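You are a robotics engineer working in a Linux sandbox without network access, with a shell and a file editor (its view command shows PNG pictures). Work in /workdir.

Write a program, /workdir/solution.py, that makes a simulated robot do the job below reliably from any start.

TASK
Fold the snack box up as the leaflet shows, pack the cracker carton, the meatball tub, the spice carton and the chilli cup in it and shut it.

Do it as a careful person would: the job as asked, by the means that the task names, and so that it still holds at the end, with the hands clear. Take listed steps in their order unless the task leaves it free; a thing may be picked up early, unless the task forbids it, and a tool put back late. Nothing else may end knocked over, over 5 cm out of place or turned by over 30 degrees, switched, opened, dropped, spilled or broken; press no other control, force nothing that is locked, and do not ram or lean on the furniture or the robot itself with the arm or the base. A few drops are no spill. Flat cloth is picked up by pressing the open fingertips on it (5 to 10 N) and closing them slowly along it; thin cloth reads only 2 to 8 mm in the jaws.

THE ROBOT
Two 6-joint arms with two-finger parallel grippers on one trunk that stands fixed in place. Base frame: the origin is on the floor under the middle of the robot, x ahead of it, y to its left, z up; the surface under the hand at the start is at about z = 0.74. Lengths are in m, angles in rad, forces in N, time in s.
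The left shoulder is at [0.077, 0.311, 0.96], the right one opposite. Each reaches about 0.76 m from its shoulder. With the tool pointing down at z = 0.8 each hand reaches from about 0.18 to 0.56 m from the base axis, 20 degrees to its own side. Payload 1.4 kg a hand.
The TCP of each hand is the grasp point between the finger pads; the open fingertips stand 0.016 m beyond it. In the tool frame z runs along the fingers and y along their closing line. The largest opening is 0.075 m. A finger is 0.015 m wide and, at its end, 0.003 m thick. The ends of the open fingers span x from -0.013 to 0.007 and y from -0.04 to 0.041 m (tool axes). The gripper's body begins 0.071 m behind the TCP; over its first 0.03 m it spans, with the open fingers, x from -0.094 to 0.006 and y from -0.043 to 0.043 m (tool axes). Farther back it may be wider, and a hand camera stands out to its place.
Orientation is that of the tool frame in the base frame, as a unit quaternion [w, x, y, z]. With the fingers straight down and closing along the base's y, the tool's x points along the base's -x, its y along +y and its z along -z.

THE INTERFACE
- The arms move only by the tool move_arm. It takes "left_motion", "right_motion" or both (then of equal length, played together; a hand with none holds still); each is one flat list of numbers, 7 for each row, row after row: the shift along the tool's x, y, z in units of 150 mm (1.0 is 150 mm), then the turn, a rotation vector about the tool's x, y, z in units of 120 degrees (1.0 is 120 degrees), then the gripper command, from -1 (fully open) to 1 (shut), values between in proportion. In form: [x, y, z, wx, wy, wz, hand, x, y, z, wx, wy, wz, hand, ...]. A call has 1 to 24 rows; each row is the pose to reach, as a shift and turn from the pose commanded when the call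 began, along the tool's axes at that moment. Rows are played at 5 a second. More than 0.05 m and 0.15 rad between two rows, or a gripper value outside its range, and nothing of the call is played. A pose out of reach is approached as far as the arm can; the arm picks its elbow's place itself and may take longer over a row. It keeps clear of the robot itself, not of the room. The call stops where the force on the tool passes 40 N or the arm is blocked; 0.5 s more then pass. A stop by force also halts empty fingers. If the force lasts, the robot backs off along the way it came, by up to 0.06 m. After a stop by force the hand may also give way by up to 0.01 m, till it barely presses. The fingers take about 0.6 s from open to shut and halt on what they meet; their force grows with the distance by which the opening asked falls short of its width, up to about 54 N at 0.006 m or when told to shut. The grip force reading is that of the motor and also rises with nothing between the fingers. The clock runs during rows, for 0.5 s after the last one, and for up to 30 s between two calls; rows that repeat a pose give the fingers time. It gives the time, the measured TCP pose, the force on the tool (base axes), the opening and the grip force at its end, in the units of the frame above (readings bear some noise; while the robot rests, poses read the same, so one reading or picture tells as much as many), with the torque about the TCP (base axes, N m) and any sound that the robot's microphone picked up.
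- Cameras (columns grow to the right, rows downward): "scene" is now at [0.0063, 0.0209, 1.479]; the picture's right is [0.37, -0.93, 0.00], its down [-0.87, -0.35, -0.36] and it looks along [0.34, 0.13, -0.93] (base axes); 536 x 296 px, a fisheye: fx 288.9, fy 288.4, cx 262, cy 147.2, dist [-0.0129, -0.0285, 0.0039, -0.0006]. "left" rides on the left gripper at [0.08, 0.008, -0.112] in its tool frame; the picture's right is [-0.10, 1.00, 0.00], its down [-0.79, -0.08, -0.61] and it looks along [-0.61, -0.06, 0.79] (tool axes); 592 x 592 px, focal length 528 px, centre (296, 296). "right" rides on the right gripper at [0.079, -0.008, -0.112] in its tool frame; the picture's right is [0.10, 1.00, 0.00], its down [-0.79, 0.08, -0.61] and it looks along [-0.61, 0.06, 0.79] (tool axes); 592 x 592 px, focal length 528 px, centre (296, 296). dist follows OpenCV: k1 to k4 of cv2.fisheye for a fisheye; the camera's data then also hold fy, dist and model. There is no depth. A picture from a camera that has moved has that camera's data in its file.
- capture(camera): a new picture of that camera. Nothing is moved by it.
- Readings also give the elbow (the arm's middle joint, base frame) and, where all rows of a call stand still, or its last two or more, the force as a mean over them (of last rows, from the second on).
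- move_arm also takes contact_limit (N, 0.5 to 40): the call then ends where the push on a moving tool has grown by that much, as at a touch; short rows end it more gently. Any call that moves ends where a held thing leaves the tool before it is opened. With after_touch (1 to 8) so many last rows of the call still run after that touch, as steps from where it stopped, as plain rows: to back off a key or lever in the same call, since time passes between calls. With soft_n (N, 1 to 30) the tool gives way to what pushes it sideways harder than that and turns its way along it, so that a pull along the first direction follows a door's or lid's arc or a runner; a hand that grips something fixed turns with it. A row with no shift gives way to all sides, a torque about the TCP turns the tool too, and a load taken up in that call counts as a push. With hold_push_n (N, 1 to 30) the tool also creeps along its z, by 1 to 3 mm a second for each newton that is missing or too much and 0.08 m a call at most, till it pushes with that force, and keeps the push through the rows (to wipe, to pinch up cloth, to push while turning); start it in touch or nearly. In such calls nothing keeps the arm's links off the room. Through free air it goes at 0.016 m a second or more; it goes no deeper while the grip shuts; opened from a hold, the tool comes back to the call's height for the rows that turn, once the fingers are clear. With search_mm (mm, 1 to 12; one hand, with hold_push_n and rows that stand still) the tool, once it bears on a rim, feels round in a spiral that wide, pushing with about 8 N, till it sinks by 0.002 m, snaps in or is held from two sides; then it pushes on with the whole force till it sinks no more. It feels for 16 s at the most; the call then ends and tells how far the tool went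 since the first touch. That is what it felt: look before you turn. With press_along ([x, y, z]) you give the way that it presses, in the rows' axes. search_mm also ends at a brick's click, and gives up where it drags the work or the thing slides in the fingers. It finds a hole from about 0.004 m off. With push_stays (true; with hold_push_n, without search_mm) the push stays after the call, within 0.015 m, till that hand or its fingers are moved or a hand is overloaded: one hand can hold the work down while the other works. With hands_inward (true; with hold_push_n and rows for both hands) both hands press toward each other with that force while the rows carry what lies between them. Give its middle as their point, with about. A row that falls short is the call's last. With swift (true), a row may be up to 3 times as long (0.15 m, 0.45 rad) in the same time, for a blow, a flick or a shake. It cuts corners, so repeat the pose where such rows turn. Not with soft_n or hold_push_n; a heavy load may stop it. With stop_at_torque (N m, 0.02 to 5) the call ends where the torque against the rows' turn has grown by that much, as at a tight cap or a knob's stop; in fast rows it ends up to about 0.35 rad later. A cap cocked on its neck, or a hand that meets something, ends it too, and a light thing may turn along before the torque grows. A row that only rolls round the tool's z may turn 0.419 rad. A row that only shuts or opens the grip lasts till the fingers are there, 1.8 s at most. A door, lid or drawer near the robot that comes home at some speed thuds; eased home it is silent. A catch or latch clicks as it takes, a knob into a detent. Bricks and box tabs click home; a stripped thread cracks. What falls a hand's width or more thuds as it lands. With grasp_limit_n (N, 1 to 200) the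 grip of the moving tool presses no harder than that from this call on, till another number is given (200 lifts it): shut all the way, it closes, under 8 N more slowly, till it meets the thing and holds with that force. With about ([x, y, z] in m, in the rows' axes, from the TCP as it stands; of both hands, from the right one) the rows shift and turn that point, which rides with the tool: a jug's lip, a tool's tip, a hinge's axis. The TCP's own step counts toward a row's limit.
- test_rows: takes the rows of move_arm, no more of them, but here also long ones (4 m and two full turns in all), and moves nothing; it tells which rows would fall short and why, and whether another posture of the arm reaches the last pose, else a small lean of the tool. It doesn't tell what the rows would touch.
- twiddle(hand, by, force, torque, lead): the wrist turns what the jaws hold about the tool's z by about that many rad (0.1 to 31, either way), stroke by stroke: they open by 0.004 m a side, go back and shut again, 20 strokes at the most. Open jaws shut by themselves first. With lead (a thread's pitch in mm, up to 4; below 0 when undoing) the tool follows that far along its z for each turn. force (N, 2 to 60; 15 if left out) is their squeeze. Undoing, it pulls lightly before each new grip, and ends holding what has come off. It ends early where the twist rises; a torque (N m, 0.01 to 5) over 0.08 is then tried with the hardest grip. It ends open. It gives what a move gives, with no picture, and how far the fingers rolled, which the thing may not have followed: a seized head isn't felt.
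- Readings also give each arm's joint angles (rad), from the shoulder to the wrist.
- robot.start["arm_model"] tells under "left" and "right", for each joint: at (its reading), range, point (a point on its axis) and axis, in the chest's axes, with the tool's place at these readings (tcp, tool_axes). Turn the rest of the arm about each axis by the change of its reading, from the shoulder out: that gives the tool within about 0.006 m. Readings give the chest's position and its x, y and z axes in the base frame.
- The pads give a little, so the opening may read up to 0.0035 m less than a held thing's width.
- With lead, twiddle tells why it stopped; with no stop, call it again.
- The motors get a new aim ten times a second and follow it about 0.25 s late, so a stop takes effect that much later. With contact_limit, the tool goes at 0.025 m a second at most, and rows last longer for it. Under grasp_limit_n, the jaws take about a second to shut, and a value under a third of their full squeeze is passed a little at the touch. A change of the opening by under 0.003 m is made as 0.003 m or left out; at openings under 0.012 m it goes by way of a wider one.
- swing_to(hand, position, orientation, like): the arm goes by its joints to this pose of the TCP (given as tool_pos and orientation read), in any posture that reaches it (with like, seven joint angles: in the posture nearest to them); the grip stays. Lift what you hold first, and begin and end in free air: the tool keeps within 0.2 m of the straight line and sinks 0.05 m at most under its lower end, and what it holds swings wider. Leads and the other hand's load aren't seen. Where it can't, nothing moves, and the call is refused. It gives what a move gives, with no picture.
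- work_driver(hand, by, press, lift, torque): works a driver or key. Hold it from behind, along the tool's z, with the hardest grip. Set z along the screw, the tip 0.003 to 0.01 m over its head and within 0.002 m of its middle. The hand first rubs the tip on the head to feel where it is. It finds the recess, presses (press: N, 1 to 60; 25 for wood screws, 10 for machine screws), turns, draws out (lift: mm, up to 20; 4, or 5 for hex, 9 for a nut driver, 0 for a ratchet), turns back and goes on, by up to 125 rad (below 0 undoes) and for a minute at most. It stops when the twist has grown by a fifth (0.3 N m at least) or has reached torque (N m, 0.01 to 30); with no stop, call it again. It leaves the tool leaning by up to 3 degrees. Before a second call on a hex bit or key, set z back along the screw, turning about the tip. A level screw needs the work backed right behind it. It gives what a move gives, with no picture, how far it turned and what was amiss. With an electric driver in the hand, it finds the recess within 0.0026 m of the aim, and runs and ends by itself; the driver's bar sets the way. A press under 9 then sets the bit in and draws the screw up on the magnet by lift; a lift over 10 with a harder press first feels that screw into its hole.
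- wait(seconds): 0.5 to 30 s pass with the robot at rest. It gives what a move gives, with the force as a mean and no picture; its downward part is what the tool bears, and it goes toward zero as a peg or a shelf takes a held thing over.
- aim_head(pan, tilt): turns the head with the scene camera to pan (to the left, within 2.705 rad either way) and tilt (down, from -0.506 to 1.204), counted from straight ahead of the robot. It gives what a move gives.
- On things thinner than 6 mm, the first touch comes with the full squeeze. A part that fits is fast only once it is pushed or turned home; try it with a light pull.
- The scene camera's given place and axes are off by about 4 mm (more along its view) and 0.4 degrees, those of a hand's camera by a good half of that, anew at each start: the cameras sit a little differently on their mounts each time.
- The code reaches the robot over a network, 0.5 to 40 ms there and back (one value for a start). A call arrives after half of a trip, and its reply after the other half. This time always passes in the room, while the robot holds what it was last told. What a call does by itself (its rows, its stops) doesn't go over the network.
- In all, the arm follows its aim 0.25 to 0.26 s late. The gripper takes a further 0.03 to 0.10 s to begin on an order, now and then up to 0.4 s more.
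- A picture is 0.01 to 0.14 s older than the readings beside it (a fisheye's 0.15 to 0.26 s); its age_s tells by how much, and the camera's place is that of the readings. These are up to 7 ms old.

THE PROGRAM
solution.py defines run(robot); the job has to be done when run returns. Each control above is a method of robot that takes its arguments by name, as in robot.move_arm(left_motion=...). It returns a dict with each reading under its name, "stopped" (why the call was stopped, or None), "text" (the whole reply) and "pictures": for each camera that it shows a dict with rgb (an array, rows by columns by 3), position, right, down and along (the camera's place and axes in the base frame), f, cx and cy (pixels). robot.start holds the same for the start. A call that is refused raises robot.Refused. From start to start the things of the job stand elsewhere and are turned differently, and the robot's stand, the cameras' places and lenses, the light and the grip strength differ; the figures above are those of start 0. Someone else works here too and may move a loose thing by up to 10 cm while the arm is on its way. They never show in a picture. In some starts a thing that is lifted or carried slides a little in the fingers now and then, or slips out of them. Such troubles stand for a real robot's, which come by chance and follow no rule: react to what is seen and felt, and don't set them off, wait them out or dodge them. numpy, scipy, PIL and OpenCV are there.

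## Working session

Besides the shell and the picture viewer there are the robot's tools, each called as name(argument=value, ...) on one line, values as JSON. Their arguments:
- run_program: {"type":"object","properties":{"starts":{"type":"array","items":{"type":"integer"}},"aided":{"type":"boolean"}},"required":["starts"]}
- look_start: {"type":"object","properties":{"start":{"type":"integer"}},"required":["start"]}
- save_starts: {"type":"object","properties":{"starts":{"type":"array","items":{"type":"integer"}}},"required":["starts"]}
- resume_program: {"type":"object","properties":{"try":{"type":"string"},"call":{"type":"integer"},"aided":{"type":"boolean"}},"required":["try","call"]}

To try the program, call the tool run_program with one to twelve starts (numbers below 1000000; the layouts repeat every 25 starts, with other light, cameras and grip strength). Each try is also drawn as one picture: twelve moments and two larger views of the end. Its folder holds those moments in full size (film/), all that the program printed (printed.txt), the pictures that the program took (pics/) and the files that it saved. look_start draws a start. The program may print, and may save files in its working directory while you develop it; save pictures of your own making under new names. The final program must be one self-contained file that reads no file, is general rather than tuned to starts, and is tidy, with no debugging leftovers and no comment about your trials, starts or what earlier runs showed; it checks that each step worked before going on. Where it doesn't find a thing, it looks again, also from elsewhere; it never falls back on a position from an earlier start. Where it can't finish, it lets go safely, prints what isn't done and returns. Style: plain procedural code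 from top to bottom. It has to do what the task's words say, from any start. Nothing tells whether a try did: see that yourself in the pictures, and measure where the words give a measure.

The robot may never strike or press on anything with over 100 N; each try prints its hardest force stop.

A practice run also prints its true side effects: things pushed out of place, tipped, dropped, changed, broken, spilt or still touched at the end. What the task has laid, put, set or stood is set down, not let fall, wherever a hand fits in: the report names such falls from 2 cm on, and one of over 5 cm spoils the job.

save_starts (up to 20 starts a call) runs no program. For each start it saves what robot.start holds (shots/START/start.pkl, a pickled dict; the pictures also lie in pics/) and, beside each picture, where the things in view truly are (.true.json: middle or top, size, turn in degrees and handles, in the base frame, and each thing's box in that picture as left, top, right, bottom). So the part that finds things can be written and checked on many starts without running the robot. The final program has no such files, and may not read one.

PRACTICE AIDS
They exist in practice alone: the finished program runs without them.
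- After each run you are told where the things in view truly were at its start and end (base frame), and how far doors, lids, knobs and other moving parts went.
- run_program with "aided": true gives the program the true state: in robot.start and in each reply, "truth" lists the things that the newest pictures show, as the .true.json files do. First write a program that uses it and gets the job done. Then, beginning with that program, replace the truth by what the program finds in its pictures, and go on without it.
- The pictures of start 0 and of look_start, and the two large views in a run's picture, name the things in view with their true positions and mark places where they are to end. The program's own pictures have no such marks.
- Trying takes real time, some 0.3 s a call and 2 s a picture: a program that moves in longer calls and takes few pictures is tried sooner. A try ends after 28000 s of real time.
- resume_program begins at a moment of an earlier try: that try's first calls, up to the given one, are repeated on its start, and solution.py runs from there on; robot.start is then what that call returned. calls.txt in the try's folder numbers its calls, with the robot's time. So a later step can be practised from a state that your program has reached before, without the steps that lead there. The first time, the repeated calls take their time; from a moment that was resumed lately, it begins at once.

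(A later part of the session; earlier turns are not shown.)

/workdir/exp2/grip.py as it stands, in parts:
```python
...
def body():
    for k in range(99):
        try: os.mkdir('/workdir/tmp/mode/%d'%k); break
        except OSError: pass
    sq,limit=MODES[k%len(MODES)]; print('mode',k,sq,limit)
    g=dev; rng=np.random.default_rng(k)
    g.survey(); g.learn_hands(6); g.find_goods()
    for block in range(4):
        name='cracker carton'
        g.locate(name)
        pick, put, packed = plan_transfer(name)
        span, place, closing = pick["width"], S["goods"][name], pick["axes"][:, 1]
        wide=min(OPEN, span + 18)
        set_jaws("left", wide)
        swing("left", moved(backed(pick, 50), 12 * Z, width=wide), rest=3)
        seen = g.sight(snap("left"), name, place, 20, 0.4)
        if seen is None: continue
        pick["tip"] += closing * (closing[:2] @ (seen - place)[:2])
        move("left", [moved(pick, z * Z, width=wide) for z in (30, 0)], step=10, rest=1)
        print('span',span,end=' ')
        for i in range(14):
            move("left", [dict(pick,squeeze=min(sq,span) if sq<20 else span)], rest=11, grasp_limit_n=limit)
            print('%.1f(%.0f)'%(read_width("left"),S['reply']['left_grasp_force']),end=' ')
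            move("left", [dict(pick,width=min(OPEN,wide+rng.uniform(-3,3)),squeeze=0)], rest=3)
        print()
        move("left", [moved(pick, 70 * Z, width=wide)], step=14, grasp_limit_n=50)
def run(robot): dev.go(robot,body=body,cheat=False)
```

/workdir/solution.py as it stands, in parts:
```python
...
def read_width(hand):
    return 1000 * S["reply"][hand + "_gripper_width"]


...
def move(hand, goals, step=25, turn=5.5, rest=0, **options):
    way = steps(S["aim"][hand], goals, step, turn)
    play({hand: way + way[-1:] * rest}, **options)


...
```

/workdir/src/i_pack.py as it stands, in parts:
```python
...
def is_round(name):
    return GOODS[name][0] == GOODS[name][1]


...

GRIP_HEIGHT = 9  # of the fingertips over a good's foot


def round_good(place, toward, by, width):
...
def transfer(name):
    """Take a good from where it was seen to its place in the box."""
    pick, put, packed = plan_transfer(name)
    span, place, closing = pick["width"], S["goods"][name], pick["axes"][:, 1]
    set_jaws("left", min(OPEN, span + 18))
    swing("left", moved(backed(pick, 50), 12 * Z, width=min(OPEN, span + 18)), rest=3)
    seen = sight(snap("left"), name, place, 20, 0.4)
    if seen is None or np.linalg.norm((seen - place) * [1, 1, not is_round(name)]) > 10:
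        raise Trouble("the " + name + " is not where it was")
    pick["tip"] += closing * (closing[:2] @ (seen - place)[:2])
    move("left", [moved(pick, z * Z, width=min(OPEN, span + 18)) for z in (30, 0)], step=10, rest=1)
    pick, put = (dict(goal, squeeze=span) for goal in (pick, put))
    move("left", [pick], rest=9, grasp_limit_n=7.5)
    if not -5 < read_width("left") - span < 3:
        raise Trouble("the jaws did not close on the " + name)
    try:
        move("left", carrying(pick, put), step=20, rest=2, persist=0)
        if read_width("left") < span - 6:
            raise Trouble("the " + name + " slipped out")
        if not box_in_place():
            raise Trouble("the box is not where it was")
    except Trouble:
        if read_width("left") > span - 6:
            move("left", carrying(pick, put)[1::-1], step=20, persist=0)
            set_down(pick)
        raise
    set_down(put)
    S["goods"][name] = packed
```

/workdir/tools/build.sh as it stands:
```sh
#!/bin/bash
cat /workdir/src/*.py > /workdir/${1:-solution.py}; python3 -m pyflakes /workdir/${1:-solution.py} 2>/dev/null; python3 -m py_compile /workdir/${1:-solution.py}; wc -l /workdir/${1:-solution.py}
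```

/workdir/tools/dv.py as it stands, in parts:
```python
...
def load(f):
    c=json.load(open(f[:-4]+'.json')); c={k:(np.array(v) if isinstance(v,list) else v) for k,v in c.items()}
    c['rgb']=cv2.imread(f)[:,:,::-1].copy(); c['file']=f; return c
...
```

```bash
cd /workdir && cat src/c_route.py src/k_job.py
```

```text
# ------------------------------------------------------------------ routes through free air

FINGER_BALLS = vec([0, 11, 6], [0, -5, 7], [-13, -5, 7], [-3, -28, 9], [-30, -28, 9],
                   [-5, -55, 12], [-30, -55, 12], [-58, -55, 12])  # tool x, z and radius
HAND_BALLS = vec(*[[x, y, -88, 22] for x in (-12, -44, -76) for y in (-48, 0, 48)],
                 [-44, 0, -125, 38], [-44, 0, -165, 42], [40, 0, -115, 14], [82, 0, -115, 24])
BALL_GROUPS = [np.arange(*span) for span in ((0, 8), (8, 16), (16, 27), (27, 29), (29, 32), (31, 37), (35, 38))]
ROOM = 18  # that a route keeps from everything


def arm_balls(hand, q, width, true=False):
    """Middles and radii of balls that fill the fingers, the hand, its camera and the arm."""
    points, _, frames, tcp, axes = links(hand, q)
    if true:
        tcp, axes = true_pose(hand, q)
    x, z, radius = FINGER_BALLS.T
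    local = np.vstack([np.c_[x, s * (width / 2 + radius - 4), z, radius] for s in (1, -1)] + [HAND_BALLS])
    forearm = np.linspace(points[3], points[2] + 60 * frames[2][0][:, 2], 5)
    arm = [points[4] + 58 * frames[3][0][:, 2], points[4], *forearm, points[2], points[1]]
    return np.vstack([tcp + local[:, :3] @ axes.T, arm]), np.r_[local[:, 3], [45] * len(arm)]


def card_points(changes=None):
    """Points all over the box, as it stands or with some angles changed, in the base frame."""
    grid = np.mgrid[-140:141:10, -325:187:10].reshape(2, -1).T
    points = []
    for name, (turn, shift) in panel_frames({**S["angles"], **(changes or {})}).items():
        outline = np.float32(PANELS[name][3])
        rim = np.linspace(outline, np.roll(outline, 1, 0), 16).reshape(-1, 2)
        flat = np.vstack([rim, grid[((grid > outline.min(0)) & (grid < outline.max(0) - 4)).all(1)]])
        points.append(np.c_[flat, np.ones(len(flat))] @ turn.T + shift)
    return from_box(np.vstack(points))


def off_trunk(middles):
    """How far points are from the trunk's plate and the arms' posts."""
    x, y, z = middles.T
    plate = np.linalg.norm(np.maximum(0, [x - 161, abs(y) - 467, 798 - z, z - 859]), axis=0)
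    return np.minimum(plate, np.hypot(np.maximum(0, np.hypot(x - 67, abs(y) - 300) - 53), np.maximum(0, z - 978)))


def trunk_room(hand, q, width):
    middles, radii = arm_balls(hand, q, width)
    return (off_trunk(middles) - radii)[:-1].min()


def room_around(hand, width, things=None):
    """A function that tells how far the arm, at some joint angles, stays from everything known."""
    other = OTHER[hand]
    others, sizes = arm_balls(other, joints_for(other, S["aim"][other]), read_width(other))
    things = KDTree(np.vstack([*(things or S["things"].values()), card_points()]))

    def room(q):
        middles, radii = arm_balls(hand, q, width)
        upper_arm, middles, radii = np.linspace(*middles[-2:], 8), middles[:-1], radii[:-1]
        arms = (np.linalg.norm(middles[:, None] - others, axis=2) - sizes).min(1) - 10
        own = np.linalg.norm(middles[:29, None] - upper_arm, axis=2).min(1) - 45 - radii[:29]
        nearest = np.min([things.query(middles)[0], middles[:, 2] - TABLE, off_trunk(middles), arms], axis=0)
        return min(own.min(), (nearest - radii).min())

    return room


def joint_steps(first, last, size):
    count = 1 + int(np.linalg.norm((last - first) * vec(1.4, 1.4, 1.2, 1, 1, 1)) / size)
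    return np.linspace(first, last, count + 1)[1:]


def route(hand, first, last, width):
    """Joint angles by way of which the arm gets from first to last without touching anything, or None."""
    room = room_around(hand, width)
    ends = [(q, room(q) - 2) for q in (first, last)]

    def free(a, b):
        return all(room(q) > min([ROOM] + [near + 25 * np.linalg.norm(q - end) for end, near in ends])
                   for q in joint_steps(a, b, 0.04)[::-1])

    def raised(q, by):
        tcp, axes = links(hand, q)[3:]
        return np.clip(joints_at(hand, tcp + by * unit(Z - axes[:, 2]), axes), JOINT_LOW + 0.1, JOINT_HIGH - 0.1)

    if free(first, last):
        return [last]
    chance, trees = np.random.default_rng(0), ([[first]], [[last]])
    for attempt in range(600):
        tree, facing_tree = trees[attempt % 2], trees[1 - attempt % 2]
        chain = tree[0] if attempt < 6 else tree[chance.integers(len(tree))]
        q = raised(chain[-1], 50 * (1 + attempt // 2) if attempt < 6 else 30) + (attempt >= 6) * chance.normal(0, 0.22, 6)
        if (q > JOINT_LOW + 0.08).all() and (q < JOINT_HIGH - 0.08).all() and q[2] > 0.5 and free(chain[-1], q):
            tree.append(chain + [q])
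            nearest = min(facing_tree, key=lambda c: np.linalg.norm(c[-1] - q))
            if free(q, nearest[-1]):
                return (chain + [q] + nearest[::-1])[::1 - 2 * (attempt % 2)][1:]
    return None


def swing(hand, goal, rest=0):
    """Go round everything to an aim in free air; the grip stays."""
    now, q = S["aim"][hand], joints_for(hand, S["aim"][hand])
    stations = route(hand, q, joints_for(hand, goal), read_width(hand))
    if stations is None:
        raise Trouble("no free way for the " + hand + " hand")
    way = []
    for first, last in zip([q] + stations, stations):
        for q in joint_steps(first, last, 0.14):
            tcp, axes = true_pose(hand, q)
            way.append(aim(tcp + FINGER_END * axes[:, 2], axes, now["width"], squeeze=now["squeeze"]))
        way.append(way[-1])
    play({hand: way[:-1] + way[-1:] * rest})


# ------------------------------------------------------------------ the job

# For each stage of the work: between which places (x, y, yaw) the box is to stand, and how far it then reaches toward the board.
STATIONS = {"near side": ((385, -255, -5), (410, -215, 5), 225), "far side": ((360, -255, -5), (400, -215, 5), 225),
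            "roll": ((355, -215, -5), (390, -185, 5), 118), "back": ((355, -235, -5), (390, -195, 5), 105),
            "far wing": ((363, -215, -23), (387, -185, -13), 105), "near wing": ((413, -205, -8), (437, -175, 2), 105),
            "packing": ((360, -175, -3), (385, -145, 10), 97), "shutting": ((345, -205, -8), (415, -130, 14), 85)}


def station(stage):
    """The limits of the box's place at a stage of the work: in the hands' reach, on the table, clear of board and leaflet."""
    low, high = np.array(STATIONS[stage][:2], float)
    high[1] = min(high[1], S["board"][:, 1].min() - STATIONS[stage][2])
    low[1] = min(low[1], high[1] - 25)
    if stage == "near side":
        low[0] = max(low[0], S["edge"] + 162)
        high[0] = low[0] + 28
    high[0] = np.clip(S["things"]["leaflet"][:, 0].min() - 160, low[0] + 16, high[0])
    return low, high


def free_hands():
    """Let go with both hands, last with the one that holds the box down."""
    for hand in sorted(HANDS, key=lambda hand: -S["aim"][hand]["force"][2]):
        try:
            let_go(hand)
        except Trouble as trouble:
            print("While letting go:", trouble)


def attempt(panels, step, *arguments):
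    """Do a step that moves the box or these panels, free the hands if it goes wrong, and see what came of it."""
    before = dict(S["angles"])
    try:
        step(*arguments)
    except Trouble as trouble:
        print("Trying again:", trouble)
        free_hands()
    look([name for name in CREASES if name in panels or abs(S["angles"][name] - before[name]) > 10], before)


def bring_to(stage):
    """Move the box till it stands where this stage wants it; each try allows for what the last one missed."""
    low, high = station(stage)
    target = middle = (low + high) / 2
    for tries in range(7):
        leeway = max(4 * (stage == S["stage"]), tries) * vec(3, 3, 1)
        if (S["box"] > low - leeway).all() and (S["box"] < high + leeway).all():
            S["stage"] = stage
            return
        attempt([], shift_box, target)
        miss = target - S["box"]
        target = middle + 0.7 * miss * (abs(miss) < (25, 25, 8)).all()
    raise Trouble("the box could not be moved to where it can be worked on")


def fold(panel, least, stage, step, *arguments):
    """Repeat a step till the panel stands at the least angle."""
    for _ in range(4):
        if S["angles"][panel] < least:
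            if stage:
                bring_to(stage)
            attempt([panel], step, *arguments)
    if S["angles"][panel] < least:
        raise Trouble("the " + panel + " does not stay folded")


def learn_hands(count):
    """Calibrate both hands on the flat blank, and once more if the blank was moved meanwhile."""
    for _ in range(4):
        find_box([S["angles"]])
        was, errors = S["box"], {camera: known.copy() for camera, known in S["errors"].items()}
        try:
            for hand in HANDS:
                calibrate(hand, count)
                park()
            find_box([S["angles"]])
            if (abs(S["box"] - was) < (2.5, 2.5, 1)).all():
                S["calibrated"] = True
                return
        except Trouble as trouble:
            print("Trying again:", trouble)
        S["errors"] = errors
    raise Trouble("the hands' cameras could not be calibrated")


def get_ready():
    survey()
    learn_hands(6)
    bring_to("near side")
    learn_hands(11)


def fold_wings(least):
    for end in ENDS:
        fold(end + " wing", 42, end + " wing", turn_wing, end)
        fold(end + " wing", least, end + " wing", flatten_wing, end)


def fold_sides(slack=0):
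    for end in ("near", "far"):
        fold(end + " side", 13, end + " side", lift_side, end)
        fold(end + " side", 70 - slack, end + " side", raise_side, end)
    for end in ENDS:
        fold(end + " front ear", 68 - slack, "far side", turn_front_ear, end)


def fold_up():
    """The leaflet's steps, in its order, up to the open box."""
    fold_sides()
    for _ in range(8):
        if not is_rolled():
            fold_sides(15)
        if S["angles"]["front wall"] < 30:
            bring_to("far side")
            attempt(["front wall"], raise_front_wall)
        elif not (is_rolled() and S["seated"]):
            bring_to("roll")
            attempt(ROLLED, reseat_tabs if is_rolled() else roll_front_wall)
    if not is_rolled():
        raise Trouble("the front wall does not stay rolled")
    S["angles"].update({end + panel: 90 for end in ENDS for panel in (" side", " front ear")})
    for end in ENDS:
        fold(end + " back ear", 60, "back", turn_back_ear, end)
        fold(end + " back ear", 84, "back", flatten_back_ear, end)
    fold("back wall", 15, "back", raise_back_wall)
    fold("lid", 28, "back", raise_lid)
    fold_wings(87)
    fold("flap", 45, "near wing", turn_flap)


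def pack(name):
    """Bring a good into the box, unless it is seen there already."""
    for tries in range(6):
        locate(name)
        if is_packed(name):
            return
        try:
            if tries < 5:
                transfer(name)
        except Trouble as trouble:
            print("Trying again:", trouble)
            free_hands()
            look()
            bring_to("packing")
    raise Trouble("the " + name + " is not in the box")


def pack_goods():
    """Pack the goods one by one, then see that they all still stand as they should."""
    bring_to("packing")
    find_goods()
    for name in [*GOODS, *GOODS]:
        pack(name)


def shut_box():
    """Shut the lid and see that it is down and stays so."""
    for _ in range(5):
        if S["angles"]["back wall"] < 65:
            fold_wings(84)
            bring_to("shutting")
        fold("flap", 40, None, turn_flap)
        S["home"] = False
        attempt(SHUT, press_lid if is_shut() else shut_lid)
        if S["home"] and is_shut() and lid_covers_goods():
            return
    raise Trouble("the lid does not stay shut")


def run(robot):
    """Do the job stage by stage; where that can't be done, let go and tell what is left."""
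    to_do = {"finding the box": get_ready, "folding it up": fold_up, "packing the goods": pack_goods, "shutting it": shut_box}
    try:
        begin(robot)
        for stage in list(to_do):
            to_do[stage]()
            del to_do[stage]
        print("The box is folded, packed and shut.")
        park()
    except Exception as trouble:
        free_hands()
        print("Stopped because", trouble, "- not done:", ", ".join(to_do) or "parking the arms")
```

```bash
cd /workdir && python3 - <<'E'
import pickle,numpy as np
L=pickle.load(open('runs/125_start53/log.pkl','rb'))
for e in L[48:54]+L[-6:]:
    if 'left_tool_pos' not in e: print(e['n'],e['name']); continue
    print(e['n'],e['name'],e['where'][-30:],e['left_tool_pos'],e['left_wrist_force'],e.get('left_mean force'),e['left_ft_torque'],e['left_joint angles'],e['left_gripper_width'])
E
sed -n 1,200p src/e_look.py | sed -n 40,70p
```

```text
49 move_arm swing:111 [0.5807, 0.1682, 0.8277] [-8.8, 3.7, -2.1] [-9.74, 3.72, -2.05] [-0.16, -0.32, -0.01] [0.283, 1.225, 0.0, 0.497, 1.368, 1.937, 1.677] 0.062
50 capture
51 move_arm  [0.5778, 0.1884, 0.77] [11.5, -3.9, 1.0] None [0.0, -0.06, -0.02] [0.25, 1.258, 0.0, 0.658, 1.208, 1.944, 1.635] 0.0619
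52 move_arm  [0.5774, 0.1884, 0.7735] [-4.5, 1.4, 1.0] [0.18, -0.33, -0.24] [0.03, -0.02, -0.01] [0.246, 1.237, 0.0, 0.684, 1.197, 1.934, 1.644] 0.042
53 move_arm  [0.5805, 0.1873, 0.7733] [0.3, -0.2, 0.9] [0.28, 0.15, 0.95] [-0.04, 0.03, 0.02] [0.251, 1.248, 0.0, 0.667, 1.196, 1.946, 1.641] 0.061
54 move_arm  [0.5787, 0.1879, 0.7698] [7.7, -2.3, 1.3] [6.51, -1.78, 1.52] [0.07, 0.12, -0.01] [0.25, 1.255, 0.0, 0.667, 1.197, 1.943, 1.642] 0.042
78 move_arm  [0.5791, 0.1889, 0.7698] [4.3, -1.7, 1.3] [2.14, -0.63, 0.95] [-0.03, 0.13, 0.01] [0.248, 1.251, 0.0, 0.674, 1.19, 1.946, 1.637] 0.0423
79 move_arm  [0.5822, 0.1867, 0.7749] [6.0, -1.7, -1.6] [5.27, -1.43, -0.96] [0.06, -0.02, -0.01] [0.248, 1.246, 0.0, 0.661, 1.196, 1.937, 1.644] 0.0633
80 move_arm  [0.6155, 0.181, 0.837] [-3.9, 1.6, -2.4] None [-0.35, -1.3, 0.04] [0.246, 1.286, 0.0, 0.351, 1.328, 1.944, 1.637] 0.0633
81 move_arm :100>snap_from:56>set_jaws:316 [0.609, 0.1797, 0.8034] [0.4, 0.3, -2.3] [-20.06, 6.51, -6.0] [-0.01, -0.02, 0.03] [0.25, 1.328, 0.0, 0.391, 1.293, 1.941, 1.637] 0.075
82 swing_to jaws:316>recover:305>adopt:219 [0.6044, 0.1807, 0.7997] [-24.1, 7.5, -0.7] None [-0.03, -0.04, -0.05] [0.25, 1.314, 0.0, 0.436, 1.283, 1.941, 1.639] 0.075
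83 swing_to jaws:316>recover:305>adopt:219 [0.6035, 0.1815, 0.7976] [-6.7, 1.8, -0.7] None [0.06, 0.05, -0.01] [0.25, 1.323, 0.0, 0.424, 1.292, 1.941, 1.637] 0.075
        slopes = slopes_of(misfit_of(view, *card_edges(view)[:4]), knobs + own_knobs(view, LEEWAY))[1] / 3
        shared, own = slopes[:-6], slopes[-6:]
        told = shared @ shared.T - shared @ own.T @ np.linalg.solve(own @ own.T + np.eye(6), own @ shared.T)
        news.append((told, view["q"], goal))
    for _ in range(min(count, len(news))):
        gains = [np.linalg.slogdet(known + told)[1] - haste * np.linalg.norm(place - q) for told, place, _ in news]
        chosen.append(news.pop(np.argmax(gains)))
        known = known + chosen[-1][0]
    while chosen:
        _, q, goal = chosen.pop(np.argmin([np.linalg.norm(place - q) for _, place, _ in chosen]))
        yield goal


def snap_from(hand, goal):
    """A view from this aim, or None where the arm doesn't get there."""
    if read_width(hand) < OPEN - 3:
        set_jaws(hand, OPEN)
    try:
        swing(hand, goal, rest=3)
    except Trouble:
        return None
    return snap(hand)


def support(views, among=None, afresh=True):
    """How many of these rim points the views show where they are expected, and how many they should show."""
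    for view in views * afresh:
        match_card(view, 3)
    rims, found = (np.concatenate(part) for part in zip(*[view["support"] for view in views]))
    found = found if among is None else found[among[rims]]
    return int(found.sum()), len(found)
```

```bash
cd /workdir && rm -rf tmp/mode/* && sed -i 's/^MODES=.*/MODES=[(70,6)]/' exp2/grip.py && sed -i 's/moved(pick, 70 \* Z, width=wide)/moved(pick, 45 * Z, width=wide)/' exp2/grip.py && printf "import sys; sys.path.insert(0,'/workdir/exp2')\nfrom grip import run\n" > solution.py
```

```text
(no output)
```

run_program(starts=[60,35,10,1010,61,1035], aided=true)

```text
start 60: the program ran to its end; ended at 408 s after 177 calls; force stops 0; side effects: snack crackers broken; picture: runs/126_start60/film.png
truly, at the start (base frame, m): snack box middle [0.435, -0.17, 0.741], turned 175.0 degrees; cracker carton middle [0.682, 0.206, 0.761], turned -81.0 degrees; meatball tub middle [0.47, 0.232, 0.762], turned -81.0 degrees; spice carton middle [0.598, 0.253, 0.76], turned -81.0 degrees; chilli cup middle [0.547, 0.168, 0.761], turned -81.0 degrees; snack box right front ear middle [0.329, -0.053, 0.741], turned to -0.0 degrees (shut 90.0, open 0.0); snack box right side middle [0.319, -0.16, 0.741], turned to 0.0 degrees (shut 90.0, open 0.0); snack box front wall middle [0.444, -0.065, 0.741], turned to -0.0 degrees (shut 90.0, open 0.0); snack box wall top middle [0.447, -0.037, 0.741], turned to -0.0 degrees (shut 90.0, open 0.0); snack box inner wall middle [0.449, -0.009, 0.741], turned to 0.0 degrees (shut 90.0, open 0.0); snack box right back ear middle [0.309, -0.265, 0.741], turned to 0.0 degrees (shut 90.0, open 0.0); snack box back wall middle [0.425, -0.276, 0.741], turned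 to -0.0 degrees (shut 90.0, open 0.0); snack box left front ear middle [0.56, -0.074, 0.741], turned to -0.0 degrees (shut 90.0, open 0.0); snack box right lid wing middle [0.31, -0.37, 0.741], turned to 0.0 degrees (shut 90.0, open 0.0); snack box left side middle [0.55, -0.181, 0.741], turned to 0.0 degrees (shut 90.0, open 0.0); snack box lid middle [0.415, -0.377, 0.741], turned to 0.0 degrees (shut 90.0, open 0.0)
truly, at the end (base frame, m): snack box middle [0.435, -0.17, 0.741], turned 175.0 degrees; cracker carton middle [0.702, 0.203, 0.761], turned -81.0 degrees; snack box inside top [0.434, -0.172, 0.743], turned 175.0 degrees; meatball tub middle [0.47, 0.232, 0.762], turned -81.0 degrees; spice carton middle [0.599, 0.253, 0.76], turned -81.0 degrees; chilli cup middle [0.547, 0.168, 0.761], turned -81.0 degrees; goods board middle [0.575, 0.213, 0.746], turned -81.0 degrees; snack box left front ear middle [0.56, -0.074, 0.741], turned to -0.0 degrees (shut 90.0, open 0.0); snack box inner wall middle [0.449, -0.009, 0.741], turned to 0.0 degrees (shut 90.0, open 0.0); snack box wall top middle [0.447, -0.037, 0.741], turned to -0.0 degrees (shut 90.0, open 0.0); snack box lid flap middle [0.406, -0.473, 0.741], turned to 0.0 degrees (shut 90.0, open 0.0); snack box right lid wing middle [0.31, -0.37, 0.741], turned to 0.0 degrees (shut 90.0, open 0.0); snack box front wall middle [0.444, -0.065, 0.741], turned to -0.0 degrees (shut 90.0, open 0.0); snack box leaflet middle [0.796, -0.174, 0.873], turned -80.0 degrees; snack box lid middle [0.415, -0.377, 0.741], turned to 0.0 degrees (shut 90.0, open 0.0); snack box left side middle [0.55, -0.181, 0.741], turned to 0.0 degrees (shut 90.0, open 0.0)
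truly, parts that move: snack box right front ear turns from 90 (shut) to 0 (open) degrees: -0 at the start, -0 to -0 on the way, -0 at the end; snack box right side turns from 90 (shut) to 0 (open) degrees: 0 at the start, 0 to 0 on the way, 0 at the end; snack box front wall turns from 90 (shut) to 0 (open) degrees: -0 at the start, -0 to -0 on the way, -0 at the end; snack box wall top turns from 90 (shut) to 0 (open) degrees: -0 at the start, -0 to -0 on the way, -0 at the end; snack box inner wall turns from 90 (shut) to 0 (open) degrees: 0 at the start, 0 to 0 on the way, 0 at the end; snack box right back ear turns from 90 (shut) to 0 (open) degrees: 0 at the start, 0 to 0 on the way, 0 at the end; snack box back wall turns from 90 (shut) to 0 (open) degrees: -0 at the start, -0 to -0 on the way, -0 at the end; snack box left front ear turns from 90 (shut) to 0 (open) degrees: -0 at the start, -0 to -0 on the way, -0 at the end

start 35: the program ran to its end; ended at 430 s after 178 calls; force stops 0; side effects: snack crackers broken; picture: runs/126_start35/film.png
truly, at the start (base frame, m): snack box middle [0.435, -0.17, 0.741], turned 175.0 degrees; cracker carton middle [0.682, 0.206, 0.761], turned -81.0 degrees; meatball tub middle [0.47, 0.232, 0.762], turned -81.0 degrees; spice carton middle [0.598, 0.253, 0.76], turned -81.0 degrees; chilli cup middle [0.547, 0.168, 0.761], turned -81.0 degrees; snack box right front ear middle [0.329, -0.053, 0.741], turned to -0.0 degrees (shut 90.0, open 0.0); snack box right side middle [0.319, -0.159, 0.741], turned to 0.0 degrees (shut 90.0, open 0.0); snack box right back ear middle [0.309, -0.265, 0.741], turned to 0.0 degrees (shut 90.0, open 0.0); snack box front wall middle [0.444,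 -0.064, 0.741], turned to -0.0 degrees (shut 90.0, open 0.0); snack box wall top middle [0.447, -0.037, 0.741], turned to -0.0 degrees (shut 90.0, open 0.0); snack box inner wall middle [0.449, -0.009, 0.741], turned to 0.0 degrees (shut 90.0, open 0.0); snack box back wall middle [0.425, -0.276, 0.741], turned to -0.0 degrees (shut 90.0, open 0.0); snack box right lid wing middle [0.31, -0.37, 0.741], turned to 0.0 degrees (shut 90.0, open 0.0); snack box left front ear middle [0.56, -0.074, 0.741], turned to -0.0 degrees (shut 90.0, open 0.0); snack box left side middle [0.55, -0.181, 0.741], turned to 0.0 degrees (shut 90.0, open 0.0); snack box lid middle [0.416, -0.377, 0.741], turned to 0.0 degrees (shut 90.0, open 0.0)
truly, at the end (base frame, m): snack box middle [0.435, -0.17, 0.741], turned 175.0 degrees; cracker carton middle [0.695, 0.241, 0.761], turned -81.0 degrees; snack box inside top [0.434, -0.172, 0.743], turned 175.0 degrees; meatball tub middle [0.47, 0.232, 0.762], turned -81.0 degrees; spice carton middle [0.599, 0.253, 0.76], turned -81.0 degrees; chilli cup middle [0.547, 0.168, 0.761], turned -81.0 degrees; goods board middle [0.575, 0.214, 0.746], turned -81.0 degrees; snack box left front ear middle [0.56, -0.074, 0.741], turned to -0.0 degrees (shut 90.0, open 0.0); snack box inner wall middle [0.449, -0.009, 0.741], turned to 0.0 degrees (shut 90.0, open 0.0); snack box lid flap middle [0.407, -0.473, 0.741], turned to 0.0 degrees (shut 90.0, open 0.0); snack box right lid wing middle [0.31, -0.37, 0.741], turned to 0.0 degrees (shut 90.0, open 0.0); snack box wall top middle [0.447, -0.037, 0.741], turned to -0.0 degrees (shut 90.0, open 0.0); snack box front wall middle [0.444, -0.064, 0.741], turned to -0.0 degrees (shut 90.0, open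 0.0); snack box lid middle [0.416, -0.377, 0.741], turned to 0.0 degrees (shut 90.0, open 0.0); snack box leaflet middle [0.797, -0.174, 0.873], turned -80.0 degrees; snack box right back ear middle [0.309, -0.265, 0.741], turned to 0.0 degrees (shut 90.0, open 0.0)
truly, parts that move: snack box right front ear turns from 90 (shut) to 0 (open) degrees: -0 at the start, -0 to -0 on the way, -0 at the end; snack box right side turns from 90 (shut) to 0 (open) degrees: 0 at the start, 0 to 0 on the way, 0 at the end; snack box right back ear turns from 90 (shut) to 0 (open) degrees: 0 at the start, 0 to 0 on the way, 0 at the end; snack box front wall turns from 90 (shut) to 0 (open) degrees: -0 at the start, -0 to -0 on the way, -0 at the end; snack box wall top turns from 90 (shut) to 0 (open) degrees: -0 at the start, -0 to -0 on the way, -0 at the end; snack box inner wall turns from 90 (shut) to 0 (open) degrees: 0 at the start, 0 to 0 on the way, 0 at the end; snack box back wall turns from 90 (shut) to 0 (open) degrees: -0 at the start, -0 to -0 on the way, -0 at the end; snack box right lid wing turns from 90 (shut) to 0 (open) degrees: 0 at the start, 0 to 0 on the way, 0 at the end

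start 10: the program ran to its end; ended at 407 s after 176 calls; force stops 0; side effects: none; picture: runs/126_start10/film.png
truly, at the start (base frame, m): snack box middle [0.435, -0.17, 0.741], turned 175.0 degrees; cracker carton middle [0.682, 0.206, 0.761], turned -81.0 degrees; snack box inside top [0.434, -0.172, 0.743], turned 175.0 degrees; meatball tub middle [0.47, 0.232, 0.762], turned -81.0 degrees; spice carton middle [0.598, 0.253, 0.76], turned -81.0 degrees; chilli cup middle [0.547, 0.168, 0.761], turned -81.0 degrees; snack box right side middle [0.319, -0.159, 0.741], turned to 0.0 degrees (shut 90.0, open 0.0); snack box right front ear middle [0.329, -0.053, 0.741], turned to -0.0 degrees (shut 90.0, open 0.0); snack box right back ear middle [0.309, -0.265, 0.741], turned to 0.0 degrees (shut 90.0, open 0.0); snack box front wall middle [0.444, -0.064, 0.741], turned to -0.0 degrees (shut 90.0, open 0.0); snack box wall top middle [0.447, -0.037, 0.741], turned to -0.0 degrees (shut 90.0, open 0.0); snack box inner wall middle [0.449, -0.009, 0.741], turned to 0.0 degrees (shut 90.0, open 0.0); snack box back wall middle [0.425, -0.276, 0.741], turned to -0.0 degrees (shut 90.0, open 0.0); snack box right lid wing middle [0.31, -0.37, 0.741], turned to 0.0 degrees (shut 90.0, open 0.0); snack box left side middle [0.55, -0.181, 0.741], turned to 0.0 degrees (shut 90.0, open 0.0); snack box left front ear middle [0.56, -0.074, 0.741], turned to -0.0 degrees (shut 90.0, open 0.0)
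truly, at the end (base frame, m): snack box middle [0.435, -0.17, 0.741], turned 175.0 degrees; cracker carton middle [0.656, 0.283, 0.761], turned -78.0 degrees; snack box inside top [0.434, -0.172, 0.743], turned 175.0 degrees; meatball tub middle [0.47, 0.232, 0.762], turned -79.0 degrees; spice carton middle [0.598, 0.256, 0.76], turned -79.0 degrees; chilli cup middle [0.548, 0.171, 0.761], turned -79.0 degrees; goods board middle [0.575, 0.218, 0.746], turned -79.0 degrees; snack box lid flap middle [0.407, -0.473, 0.741], turned to 0.0 degrees (shut 90.0, open 0.0); snack box inner wall middle [0.449, -0.009, 0.741], turned to 0.0 degrees (shut 90.0, open 0.0); snack box right lid wing middle [0.31, -0.37, 0.741], turned to 0.0 degrees (shut 90.0, open 0.0); snack box left front ear middle [0.56, -0.074, 0.741], turned to -0.0 degrees (shut 90.0, open 0.0); snack box wall top middle [0.447, -0.037, 0.741], turned to -0.0 degrees (shut 90.0, open 0.0); snack box front wall middle [0.444, -0.064, 0.741], turned to -0.0 degrees (shut 90.0, open 0.0); snack box lid middle [0.416, -0.377, 0.741], turned to 0.0 degrees (shut 90.0, open 0.0); snack box right back ear middle [0.309, -0.265, 0.741], turned to 0.0 degrees (shut 90.0, open 0.0)
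truly, parts that move: snack box right side turns from 90 (shut) to 0 (open) degrees: 0 at the start, 0 to 0 on the way, 0 at the end; snack box right front ear turns from 90 (shut) to 0 (open) degrees: -0 at the start, -0 to -0 on the way, -0 at the end; snack box right back ear turns from 90 (shut) to 0 (open) degrees: 0 at the start, 0 to 0 on the way, 0 at the end; snack box front wall turns from 90 (shut) to 0 (open) degrees: -0 at the start, -0 to -0 on the way, -0 at the end; snack box wall top turns from 90 (shut) to 0 (open) degrees: -0 at the start, -0 to -0 on the way, -0 at the end; snack box inner wall turns from 90 (shut) to 0 (open) degrees: 0 at the start, 0 to 0 on the way, 0 at the end; snack box back wall turns from 90 (shut) to 0 (open) degrees: -0 at the start, -0 to -0 on the way, -0 at the end; snack box right lid wing turns from 90 (shut) to 0 (open) degrees: 0 at the start, 0 to 0 on the way, 0 at the end

start 1010: the program ran to its end; ended at 411 s after 180 calls; force stops 0; side effects: snack crackers broken; picture: runs/126_start1010/film.png
truly, at the start (base frame, m): snack box middle [0.435, -0.17, 0.741], turned 175.0 degrees; cracker carton middle [0.682, 0.206, 0.761], turned -81.0 degrees; snack box inside top [0.434, -0.172, 0.743], turned 175.0 degrees; meatball tub middle [0.47, 0.232, 0.762], turned -81.0 degrees; spice carton middle [0.598, 0.253, 0.76], turned -81.0 degrees; chilli cup middle [0.547, 0.168, 0.761], turned -81.0 degrees; snack box right side middle [0.319, -0.159, 0.741], turned to 0.0 degrees (shut 90.0, open 0.0); snack box right front ear middle [0.329, -0.053, 0.741], turned to -0.0 degrees (shut 90.0, open 0.0); snack box front wall middle [0.444, -0.064, 0.741], turned to -0.0 degrees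 (shut 90.0, open 0.0); snack box wall top middle [0.447, -0.037, 0.741], turned to -0.0 degrees (shut 90.0, open 0.0); snack box right back ear middle [0.309, -0.265, 0.741], turned to 0.0 degrees (shut 90.0, open 0.0); snack box inner wall middle [0.449, -0.009, 0.741], turned to 0.0 degrees (shut 90.0, open 0.0); snack box back wall middle [0.425, -0.276, 0.741], turned to -0.0 degrees (shut 90.0, open 0.0); snack box left side middle [0.55, -0.181, 0.741], turned to 0.0 degrees (shut 90.0, open 0.0); snack box left front ear middle [0.56, -0.074, 0.741], turned to -0.0 degrees (shut 90.0, open 0.0); snack box right lid wing middle [0.31, -0.37, 0.741], turned to 0.0 degrees (shut 90.0, open 0.0)
truly, at the end (base frame, m): snack box middle [0.435, -0.17, 0.741], turned 175.0 degrees; cracker carton middle [0.701, 0.205, 0.761], turned -80.0 degrees; snack box inside top [0.434, -0.172, 0.743], turned 175.0 degrees; meatball tub middle [0.47, 0.232, 0.762], turned -81.0 degrees; spice carton middle [0.598, 0.253, 0.76], turned -81.0 degrees; chilli cup middle [0.547, 0.168, 0.761], turned -81.0 degrees; goods board middle [0.575, 0.214, 0.746], turned -81.0 degrees; snack box left front ear middle [0.56, -0.074, 0.741], turned to -0.0 degrees (shut 90.0, open 0.0); snack box inner wall middle [0.449, -0.009, 0.741], turned to 0.0 degrees (shut 90.0, open 0.0); snack box wall top middle [0.447, -0.037, 0.741], turned to -0.0 degrees (shut 90.0, open 0.0); snack box lid flap middle [0.407, -0.473, 0.741], turned to 0.0 degrees (shut 90.0, open 0.0); snack box right lid wing middle [0.31, -0.37, 0.741], turned to 0.0 degrees (shut 90.0, open 0.0); snack box front wall middle [0.444, -0.064, 0.741], turned to -0.0 degrees (shut 90.0, open 0.0); snack box leaflet middle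 [0.797, -0.174, 0.873], turned -80.0 degrees; snack box lid middle [0.416, -0.377, 0.741], turned to 0.0 degrees (shut 90.0, open 0.0); snack box left side middle [0.55, -0.181, 0.741], turned to 0.0 degrees (shut 90.0, open 0.0)
truly, parts that move: snack box right side turns from 90 (shut) to 0 (open) degrees: 0 at the start, 0 to 0 on the way, 0 at the end; snack box right front ear turns from 90 (shut) to 0 (open) degrees: -0 at the start, -0 to -0 on the way, -0 at the end; snack box front wall turns from 90 (shut) to 0 (open) degrees: -0 at the start, -0 to -0 on the way, -0 at the end; snack box wall top turns from 90 (shut) to 0 (open) degrees: -0 at the start, -0 to -0 on the way, -0 at the end; snack box right back ear turns from 90 (shut) to 0 (open) degrees: 0 at the start, 0 to 0 on the way, 0 at the end; snack box inner wall turns from 90 (shut) to 0 (open) degrees: 0 at the start, 0 to 0 on the way, 0 at the end; snack box back wall turns from 90 (shut) to 0 (open) degrees: -0 at the start, -0 to -0 on the way, -0 at the end; snack box left side turns from 90 (shut) to 0 (open) degrees: 0 at the start, 0 to 0 on the way, 0 at the end

start 61: the program ran to its end; ended at 395 s after 178 calls; force stops 0; side effects: none; picture: runs/126_start61/film.png
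truly, at the start (base frame, m): snack box middle [0.398, -0.169, 0.741], turned 176.0 degrees; cracker carton middle [0.569, 0.106, 0.761], turned -114.0 degrees; snack box inside top [0.398, -0.171, 0.743], turned 176.0 degrees; meatball tub middle [0.406, 0.244, 0.762], turned -114.0 degrees; spice carton middle [0.525, 0.191, 0.76], turned -114.0 degrees; chilli cup middle [0.435, 0.149, 0.761], turned -114.0 degrees; snack box right side middle [0.282, -0.161, 0.741], turned to 0.0 degrees (shut 90.0, open 0.0); snack box right front ear middle [0.29, -0.053, 0.741], turned to -0.0 degrees (shut 90.0, open 0.0); snack box front wall middle [0.406, -0.063, 0.741], turned to -0.0 degrees (shut 90.0, open 0.0); snack box wall top middle [0.408, -0.036, 0.741], turned to -0.0 degrees (shut 90.0, open 0.0); snack box right back ear middle [0.274, -0.266, 0.741], turned to 0.0 degrees (shut 90.0, open 0.0); snack box inner wall middle [0.41, -0.008, 0.741], turned to -0.0 degrees (shut 90.0, open 0.0); snack box back wall middle [0.39, -0.275, 0.741], turned to -0.0 degrees (shut 90.0, open 0.0); snack box left side middle [0.514, -0.178, 0.741], turned to 0.0 degrees (shut 90.0, open 0.0); snack box left front ear middle [0.521, -0.071, 0.741], turned to -0.0 degrees (shut 90.0, open 0.0); snack box right lid wing middle [0.276, -0.371, 0.741], turned to 0.0 degrees (shut 90.0, open 0.0)
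truly, at the end (base frame, m): snack box middle [0.398, -0.169, 0.741], turned 176.0 degrees; cracker carton middle [0.58, 0.101, 0.761], turned -115.0 degrees; snack box inside top [0.398, -0.171, 0.743], turned 176.0 degrees; meatball tub middle [0.406, 0.244, 0.762], turned -114.0 degrees; spice carton middle [0.525, 0.191, 0.76], turned -114.0 degrees; chilli cup middle [0.435, 0.149, 0.761], turned -114.0 degrees; goods board middle [0.483, 0.171, 0.746], turned -114.0 degrees; snack box left front ear middle [0.521, -0.071, 0.741], turned to -0.0 degrees (shut 90.0, open 0.0); snack box inner wall middle [0.41, -0.008, 0.741], turned to -0.0 degrees (shut 90.0, open 0.0); snack box wall top middle [0.408, -0.036, 0.741], turned to -0.0 degrees (shut 90.0, open 0.0); snack box front wall middle [0.406, -0.063, 0.741], turned to -0.0 degrees (shut 90.0, open 0.0); snack box left side middle [0.514, -0.178, 0.741], turned to 0.0 degrees (shut 90.0, open 0.0); snack box lid flap middle [0.375, -0.472, 0.741], turned to 0.0 degrees (shut 90.0, open 0.0); snack box right front ear middle [0.29, -0.053, 0.741], turned to -0.0 degrees (shut 90.0, open 0.0); snack box right lid wing middle [0.276, -0.371, 0.741], turned to 0.0 degrees (shut 90.0, open 0.0); snack box lid middle [0.382, -0.376, 0.741], turned to 0.0 degrees (shut 90.0, open 0.0)
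truly, parts that move: snack box right side turns from 90 (shut) to 0 (open) degrees: 0 at the start, 0 to 0 on the way, 0 at the end; snack box right front ear turns from 90 (shut) to 0 (open) degrees: -0 at the start, -0 to -0 on the way, -0 at the end; snack box front wall turns from 90 (shut) to 0 (open) degrees: -0 at the start, -0 to -0 on the way, -0 at the end; snack box wall top turns from 90 (shut) to 0 (open) degrees: -0 at the start, -0 to -0 on the way, -0 at the end; snack box right back ear turns from 90 (shut) to 0 (open) degrees: 0 at the start, 0 to 0 on the way, 0 at the end; snack box inner wall turns from 90 (shut) to 0 (open) degrees: -0 at the start, -0 to -0 on the way, -0 at the end; snack box back wall turns from 90 (shut) to 0 (open) degrees: -0 at the start, -0 to -0 on the way, -0 at the end; snack box left side turns from 90 (shut) to 0 (open) degrees: 0 at the start, 0 to 0 on the way, 0 at the end

start 1035: the program ran to its end; ended at 409 s after 177 calls; force stops 0; side effects: snack crackers broken; picture: runs/126_start1035/film.png
truly, at the start (base frame, m): snack box middle [0.435, -0.17, 0.741], turned 175.0 degrees; cracker carton middle [0.682, 0.206, 0.761], turned -81.0 degrees; snack box inside top [0.434, -0.172, 0.743], turned 175.0 degrees; meatball tub middle [0.47, 0.232, 0.762], turned -81.0 degrees; spice carton middle [0.598, 0.253, 0.76], turned -81.0 degrees; chilli cup middle [0.547, 0.168, 0.761], turned -81.0 degrees; snack box right front ear middle [0.329, -0.053, 0.741], turned to -0.0 degrees (shut 90.0, open 0.0); snack box right side middle [0.319, -0.159, 0.741], turned to 0.0 degrees (shut 90.0, open 0.0); snack box front wall middle [0.444, -0.064, 0.741], turned to -0.0 degrees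 (shut 90.0, open 0.0); snack box wall top middle [0.447, -0.037, 0.741], turned to -0.0 degrees (shut 90.0, open 0.0); snack box inner wall middle [0.449, -0.009, 0.741], turned to 0.0 degrees (shut 90.0, open 0.0); snack box right back ear middle [0.309, -0.265, 0.741], turned to 0.0 degrees (shut 90.0, open 0.0); snack box back wall middle [0.425, -0.276, 0.741], turned to -0.0 degrees (shut 90.0, open 0.0); snack box left front ear middle [0.56, -0.074, 0.741], turned to -0.0 degrees (shut 90.0, open 0.0); snack box left side middle [0.55, -0.181, 0.741], turned to 0.0 degrees (shut 90.0, open 0.0); snack box right lid wing middle [0.31, -0.37, 0.741], turned to 0.0 degrees (shut 90.0, open 0.0)
truly, at the end (base frame, m): snack box middle [0.435, -0.17, 0.741], turned 175.0 degrees; cracker carton middle [0.703, 0.194, 0.761], turned -80.0 degrees; snack box inside top [0.434, -0.172, 0.743], turned 175.0 degrees; meatball tub middle [0.47, 0.232, 0.762], turned -81.0 degrees; spice carton middle [0.599, 0.253, 0.76], turned -81.0 degrees; chilli cup middle [0.547, 0.168, 0.761], turned -81.0 degrees; goods board middle [0.575, 0.214, 0.746], turned -81.0 degrees; snack box left front ear middle [0.56, -0.074, 0.741], turned to -0.0 degrees (shut 90.0, open 0.0); snack box inner wall middle [0.449, -0.009, 0.741], turned to 0.0 degrees (shut 90.0, open 0.0); snack box wall top middle [0.447, -0.037, 0.741], turned to -0.0 degrees (shut 90.0, open 0.0); snack box lid flap middle [0.407, -0.473, 0.741], turned to 0.0 degrees (shut 90.0, open 0.0); snack box front wall middle [0.444, -0.064, 0.741], turned to -0.0 degrees (shut 90.0, open 0.0); snack box right lid wing middle [0.31, -0.37, 0.741], turned to 0.0 degrees (shut 90.0, open 0.0); snack box leaflet middle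 [0.797, -0.174, 0.873], turned -80.0 degrees; snack box left side middle [0.55, -0.181, 0.741], turned to 0.0 degrees (shut 90.0, open 0.0); snack box lid middle [0.416, -0.377, 0.741], turned to 0.0 degrees (shut 90.0, open 0.0)
truly, parts that move: snack box right front ear turns from 90 (shut) to 0 (open) degrees: -0 at the start, -0 to -0 on the way, -0 at the end; snack box right side turns from 90 (shut) to 0 (open) degrees: 0 at the start, 0 to 0 on the way, 0 at the end; snack box front wall turns from 90 (shut) to 0 (open) degrees: -0 at the start, -0 to -0 on the way, -0 at the end; snack box wall top turns from 90 (shut) to 0 (open) degrees: -0 at the start, -0 to -0 on the way, -0 at the end; snack box inner wall turns from 90 (shut) to 0 (open) degrees: 0 at the start, 0 to 0 on the way, 0 at the end; snack box right back ear turns from 90 (shut) to 0 (open) degrees: 0 at the start, 0 to 0 on the way, 0 at the end; snack box back wall turns from 90 (shut) to 0 (open) degrees: -0 at the start, -0 to -0 on the way, -0 at the end; snack box left front ear turns from 90 (shut) to 0 (open) degrees: -0 at the start, -0 to -0 on the way, -0 at the end
```

```bash
cd /workdir && tools/build.sh; grep -v "cal \|survey\|sight\|END\|mode" runs/126_*/log.txt | cut -c9-180
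```

```text
2135 /workdir/solution.py
_start10/log.txt:span 66 64.1(6) 64.4(6) 64.1(8) 64.1(7) 64.4(6) 64.1(6) 64.1(7) 65.0(4) 64.4(7) 63.8(6) 64.1(6) 64.4(4) 63.8(8) 63.8(8) 
_start10/log.txt:span 66 63.6(8) 63.6(8) 64.1(6) 63.8(7) 63.8(8) 63.8(6) 63.8(6) 63.6(8) 63.6(8) 63.6(8) 63.6(8) 64.4(4) 64.1(6) 64.1(5) 
_start10/log.txt:span 66 32.2(0) 0.0(43) 29.7(0) 31.1(0) 31.9(0) 30.2(0) 33.0(0) 31.9(0) 29.4(0) 32.5(0) 33.0(0) 31.4(0) 27.7(0) 32.5(0) 
_start10/log.txt:span 66 64.1(5) 64.1(5) 64.1(5) 64.1(5) 63.8(7) 63.8(7) 61.3(6) 61.0(8) 61.3(6) 61.3(6) 61.6(5) 61.3(6) 61.3(7) 61.0(7) 
_start1010/log.txt:span 66 64.4(6) 64.4(6) 64.4(6) 64.4(6) 64.0(7) 64.4(6) 64.0(8) 64.0(7) 64.4(6) 64.0(7) 63.6(8) 63.6(8) 64.4(4) 63.6(9) 
_start1010/log.txt:span 66 63.6(8) 64.0(6) 64.4(6) 
_start1010/log.txt:  >> 88  heard: crack
_start1010/log.txt:58.1(2) 58.5(8) 59.2(4) 58.5(7) 58.5(8) 58.5(6) 58.5(6) 58.5(7) 58.5(7) 58.5(7) 58.1(10) 
_start1010/log.txt:span 66 58.1(10) 58.5(7) 58.5(8) 58.5(7) 58.5(8) 58.5(7) 59.2(4) 58.8(4) 58.1(9) 58.5(7) 57.7(6) 57.7(6) 57.7(7) 57.7(6) 
_start1010/log.txt:span 66 58.1(5) 58.1(5) 57.3(9) 58.1(6) 58.1(6) 58.1(6) 57.7(7) 57.7(5) 57.3(8) 58.1(4) 57.7(5) 57.0(7) 57.7(4) 57.7(5) 
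_start1035/log.txt:span 66 64.0(6) 64.0(6) 62.3(9) 63.0(5) 63.0(6) 
_start1035/log.txt:  >> 54  heard: crack
_start1035/log.txt:59.5(6) 58.8(8) 58.8(8) 58.8(9) 59.8(4) 59.5(5) 59.5(6) 59.5(6) 58.8(8) 
_start1035/log.txt:span 66 58.8(8) 59.2(8) 59.2(7) 58.8(8) 59.8(4) 59.5(5) 58.8(9) 58.8(8) 59.2(7) 58.8(8) 59.8(4) 58.8(8) 59.8(4) 58.8(9) 
_start1035/log.txt:span 66 59.5(5) 59.5(5) 59.5(5) 59.8(4) 59.5(5) 58.8(9) 59.8(5) 58.8(9) 59.8(5) 59.5(5) 59.5(5) 59.2(6) 56.3(7) 56.0(8) 
_start1035/log.txt:span 66 31.8(0) 0.0(0) 32.2(0) 0.0(14) 55.6(8) 56.0(6) 56.0(7) 56.3(6) 56.0(8) 56.7(4) 56.3(7) 56.0(8) 56.7(4) 56.7(4) 
_start35/log.txt:span 66 64.0(8) 64.0(7) 64.0(6) 64.0(6) 64.0(6) 64.4(6) 
_start35/log.txt:  >> 57  heard: crack
_start35/log.txt:56.7(17) 57.7(5) 56.7(8) 57.7(4) 57.4(5) 57.4(5) 57.7(4) 57.4(5) 
_start35/log.txt:span 66 57.0(7) 57.0(6) 57.7(4) 57.0(7) 57.7(4) 57.0(7) 57.0(7) 56.3(8) 56.3(9) 56.7(7) 56.7(6) 56.7(6) 56.7(7) 56.7(6) 
_start35/log.txt:span 66 0.0(0) 27.3(0) 0.0(0) 29.4(0) 0.0(43) 26.6(0) 30.1(0) 0.0(13) 31.1(0) 19.9(0) 29.7(0) 26.6(0) 12.3(0) 32.9(0) 
_start35/log.txt:span 66 56.3(9) 56.3(8) 56.3(7) 56.3(7) 56.0(8) 56.0(8) 56.0(8) 56.0(8) 56.7(4) 56.0(8) 56.3(6) 56.0(8) 56.7(4) 56.0(9) 
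_start60/log.txt:span 66 64.3(5) 64.3(5) 64.3(6) 64.3(6) 64.0(6) 64.0(7) 64.3(6) 64.0(6) 64.0(7) 63.7(7) 63.7(8) 64.0(7) 64.3(5) 63.5(9) 
_start60/log.txt:span 66 64.0(5) 63.7(7) 64.0(7) 64.0(6) 64.0(7) 
_start60/log.txt:  >> 89  heard: crack
_start60/log.txt:58.6(6) 58.1(9) 58.3(7) 59.1(4) 58.6(6) 58.3(6) 57.8(7) 58.3(7) 58.3(6) 
_start60/log.txt:span 66 55.9(7) 55.6(8) 56.4(3) 55.9(7) 55.9(6) 55.6(8) 55.6(8) 55.6(8) 56.4(4) 55.4(9) 55.6(6) 55.6(7) 55.9(6) 55.6(6) 
_start60/log.txt:span 66 55.4(7) 55.6(6) 55.9(6) 55.6(7) 56.4(4) 55.6(7) 55.1(7) 55.9(4) 54.8(9) 54.8(9) 54.8(8) 55.1(7) 55.1(6) 55.1(6) 
_start61/log.txt:span 66 64.3(6) 64.3(8) 64.3(7) 64.3(6) 64.1(7) 64.3(7) 64.1(8) 63.8(8) 64.8(4) 64.1(8) 64.3(7) 64.3(7) 64.3(7) 64.1(8) 
_start61/log.txt:span 66 64.3(7) 64.3(7) 64.1(7) 64.3(7) 64.3(7) 64.8(3) 64.3(7) 64.3(7) 64.3(7) 64.3(7) 64.8(4) 64.1(7) 64.3(7) 64.3(6) 
_start61/log.txt:span 66 64.3(7) 64.8(4) 64.6(4) 63.6(10) 64.1(7) 64.3(6) 64.3(6) 63.6(10) 64.3(7) 64.3(7) 64.3(6) 64.3(6) 64.8(4) 63.8(9) 
_start61/log.txt:span 66 63.8(9) 64.6(5) 63.6(9) 64.6(5) 64.6(6) 63.6(10) 64.1(8) 64.3(7) 64.1(8) 63.8(9) 63.8(9) 63.8(9) 64.3(7) 64.3(7) 
```

```bash
cd /workdir && python3 - <<'E'
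import re
p='src/i_pack.py'; s=open(p).read()
s=s.replace('''    move("left", [pick], rest=9, grasp_limit_n=7.5)
    if not -5 < read_width("left") - span < 3:''','''    move("left", [pick], rest=9, grasp_limit_n=GRIP_FORCE)
    if not -(5 if is_round(name) else 9) < read_width("left") - span < 3:''')
s=s.replace('read_width("left") < span - 6','read_width("left") < span - 10').replace('read_width("left") > span - 6','read_width("left") > span - 10')
s=s.replace('''GRIP_HEIGHT = 9  # of the fingertips over a good's foot
''','''GRIP_HEIGHT = 9  # of the fingertips over a good's foot
GRIP_FORCE = 10  # what the light cartons bear
''')
open(p,'w').write(s)
E
tools/build.sh; cp solution.py tmp/sol_127.py; diff tmp/sol_112.py solution.py
cat tmp/stub.py; cp tmp/stub.py solution.py
```

```text
2136 /workdir/solution.py
1781a1782
> GRIP_FORCE = 10  # what the light cartons bear
1842,1843c1843,1844
<     move("left", [pick], rest=9, grasp_limit_n=7.5)
<     if not -5 < read_width("left") - span < 3:
---
>     move("left", [pick], rest=9, grasp_limit_n=GRIP_FORCE)
>     if not -(5 if is_round(name) else 9) < read_width("left") - span < 3:
1847c1848
<         if read_width("left") < span - 6:
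---
>         if read_width("left") < span - 10:
1852c1853
<         if read_width("left") > span - 6:
---
>         if read_width("left") > span - 10:
import sys; sys.path.insert(0,'/workdir/exp2')
import dev
def run(robot): dev.go(robot,most=9,cheat=False)
```

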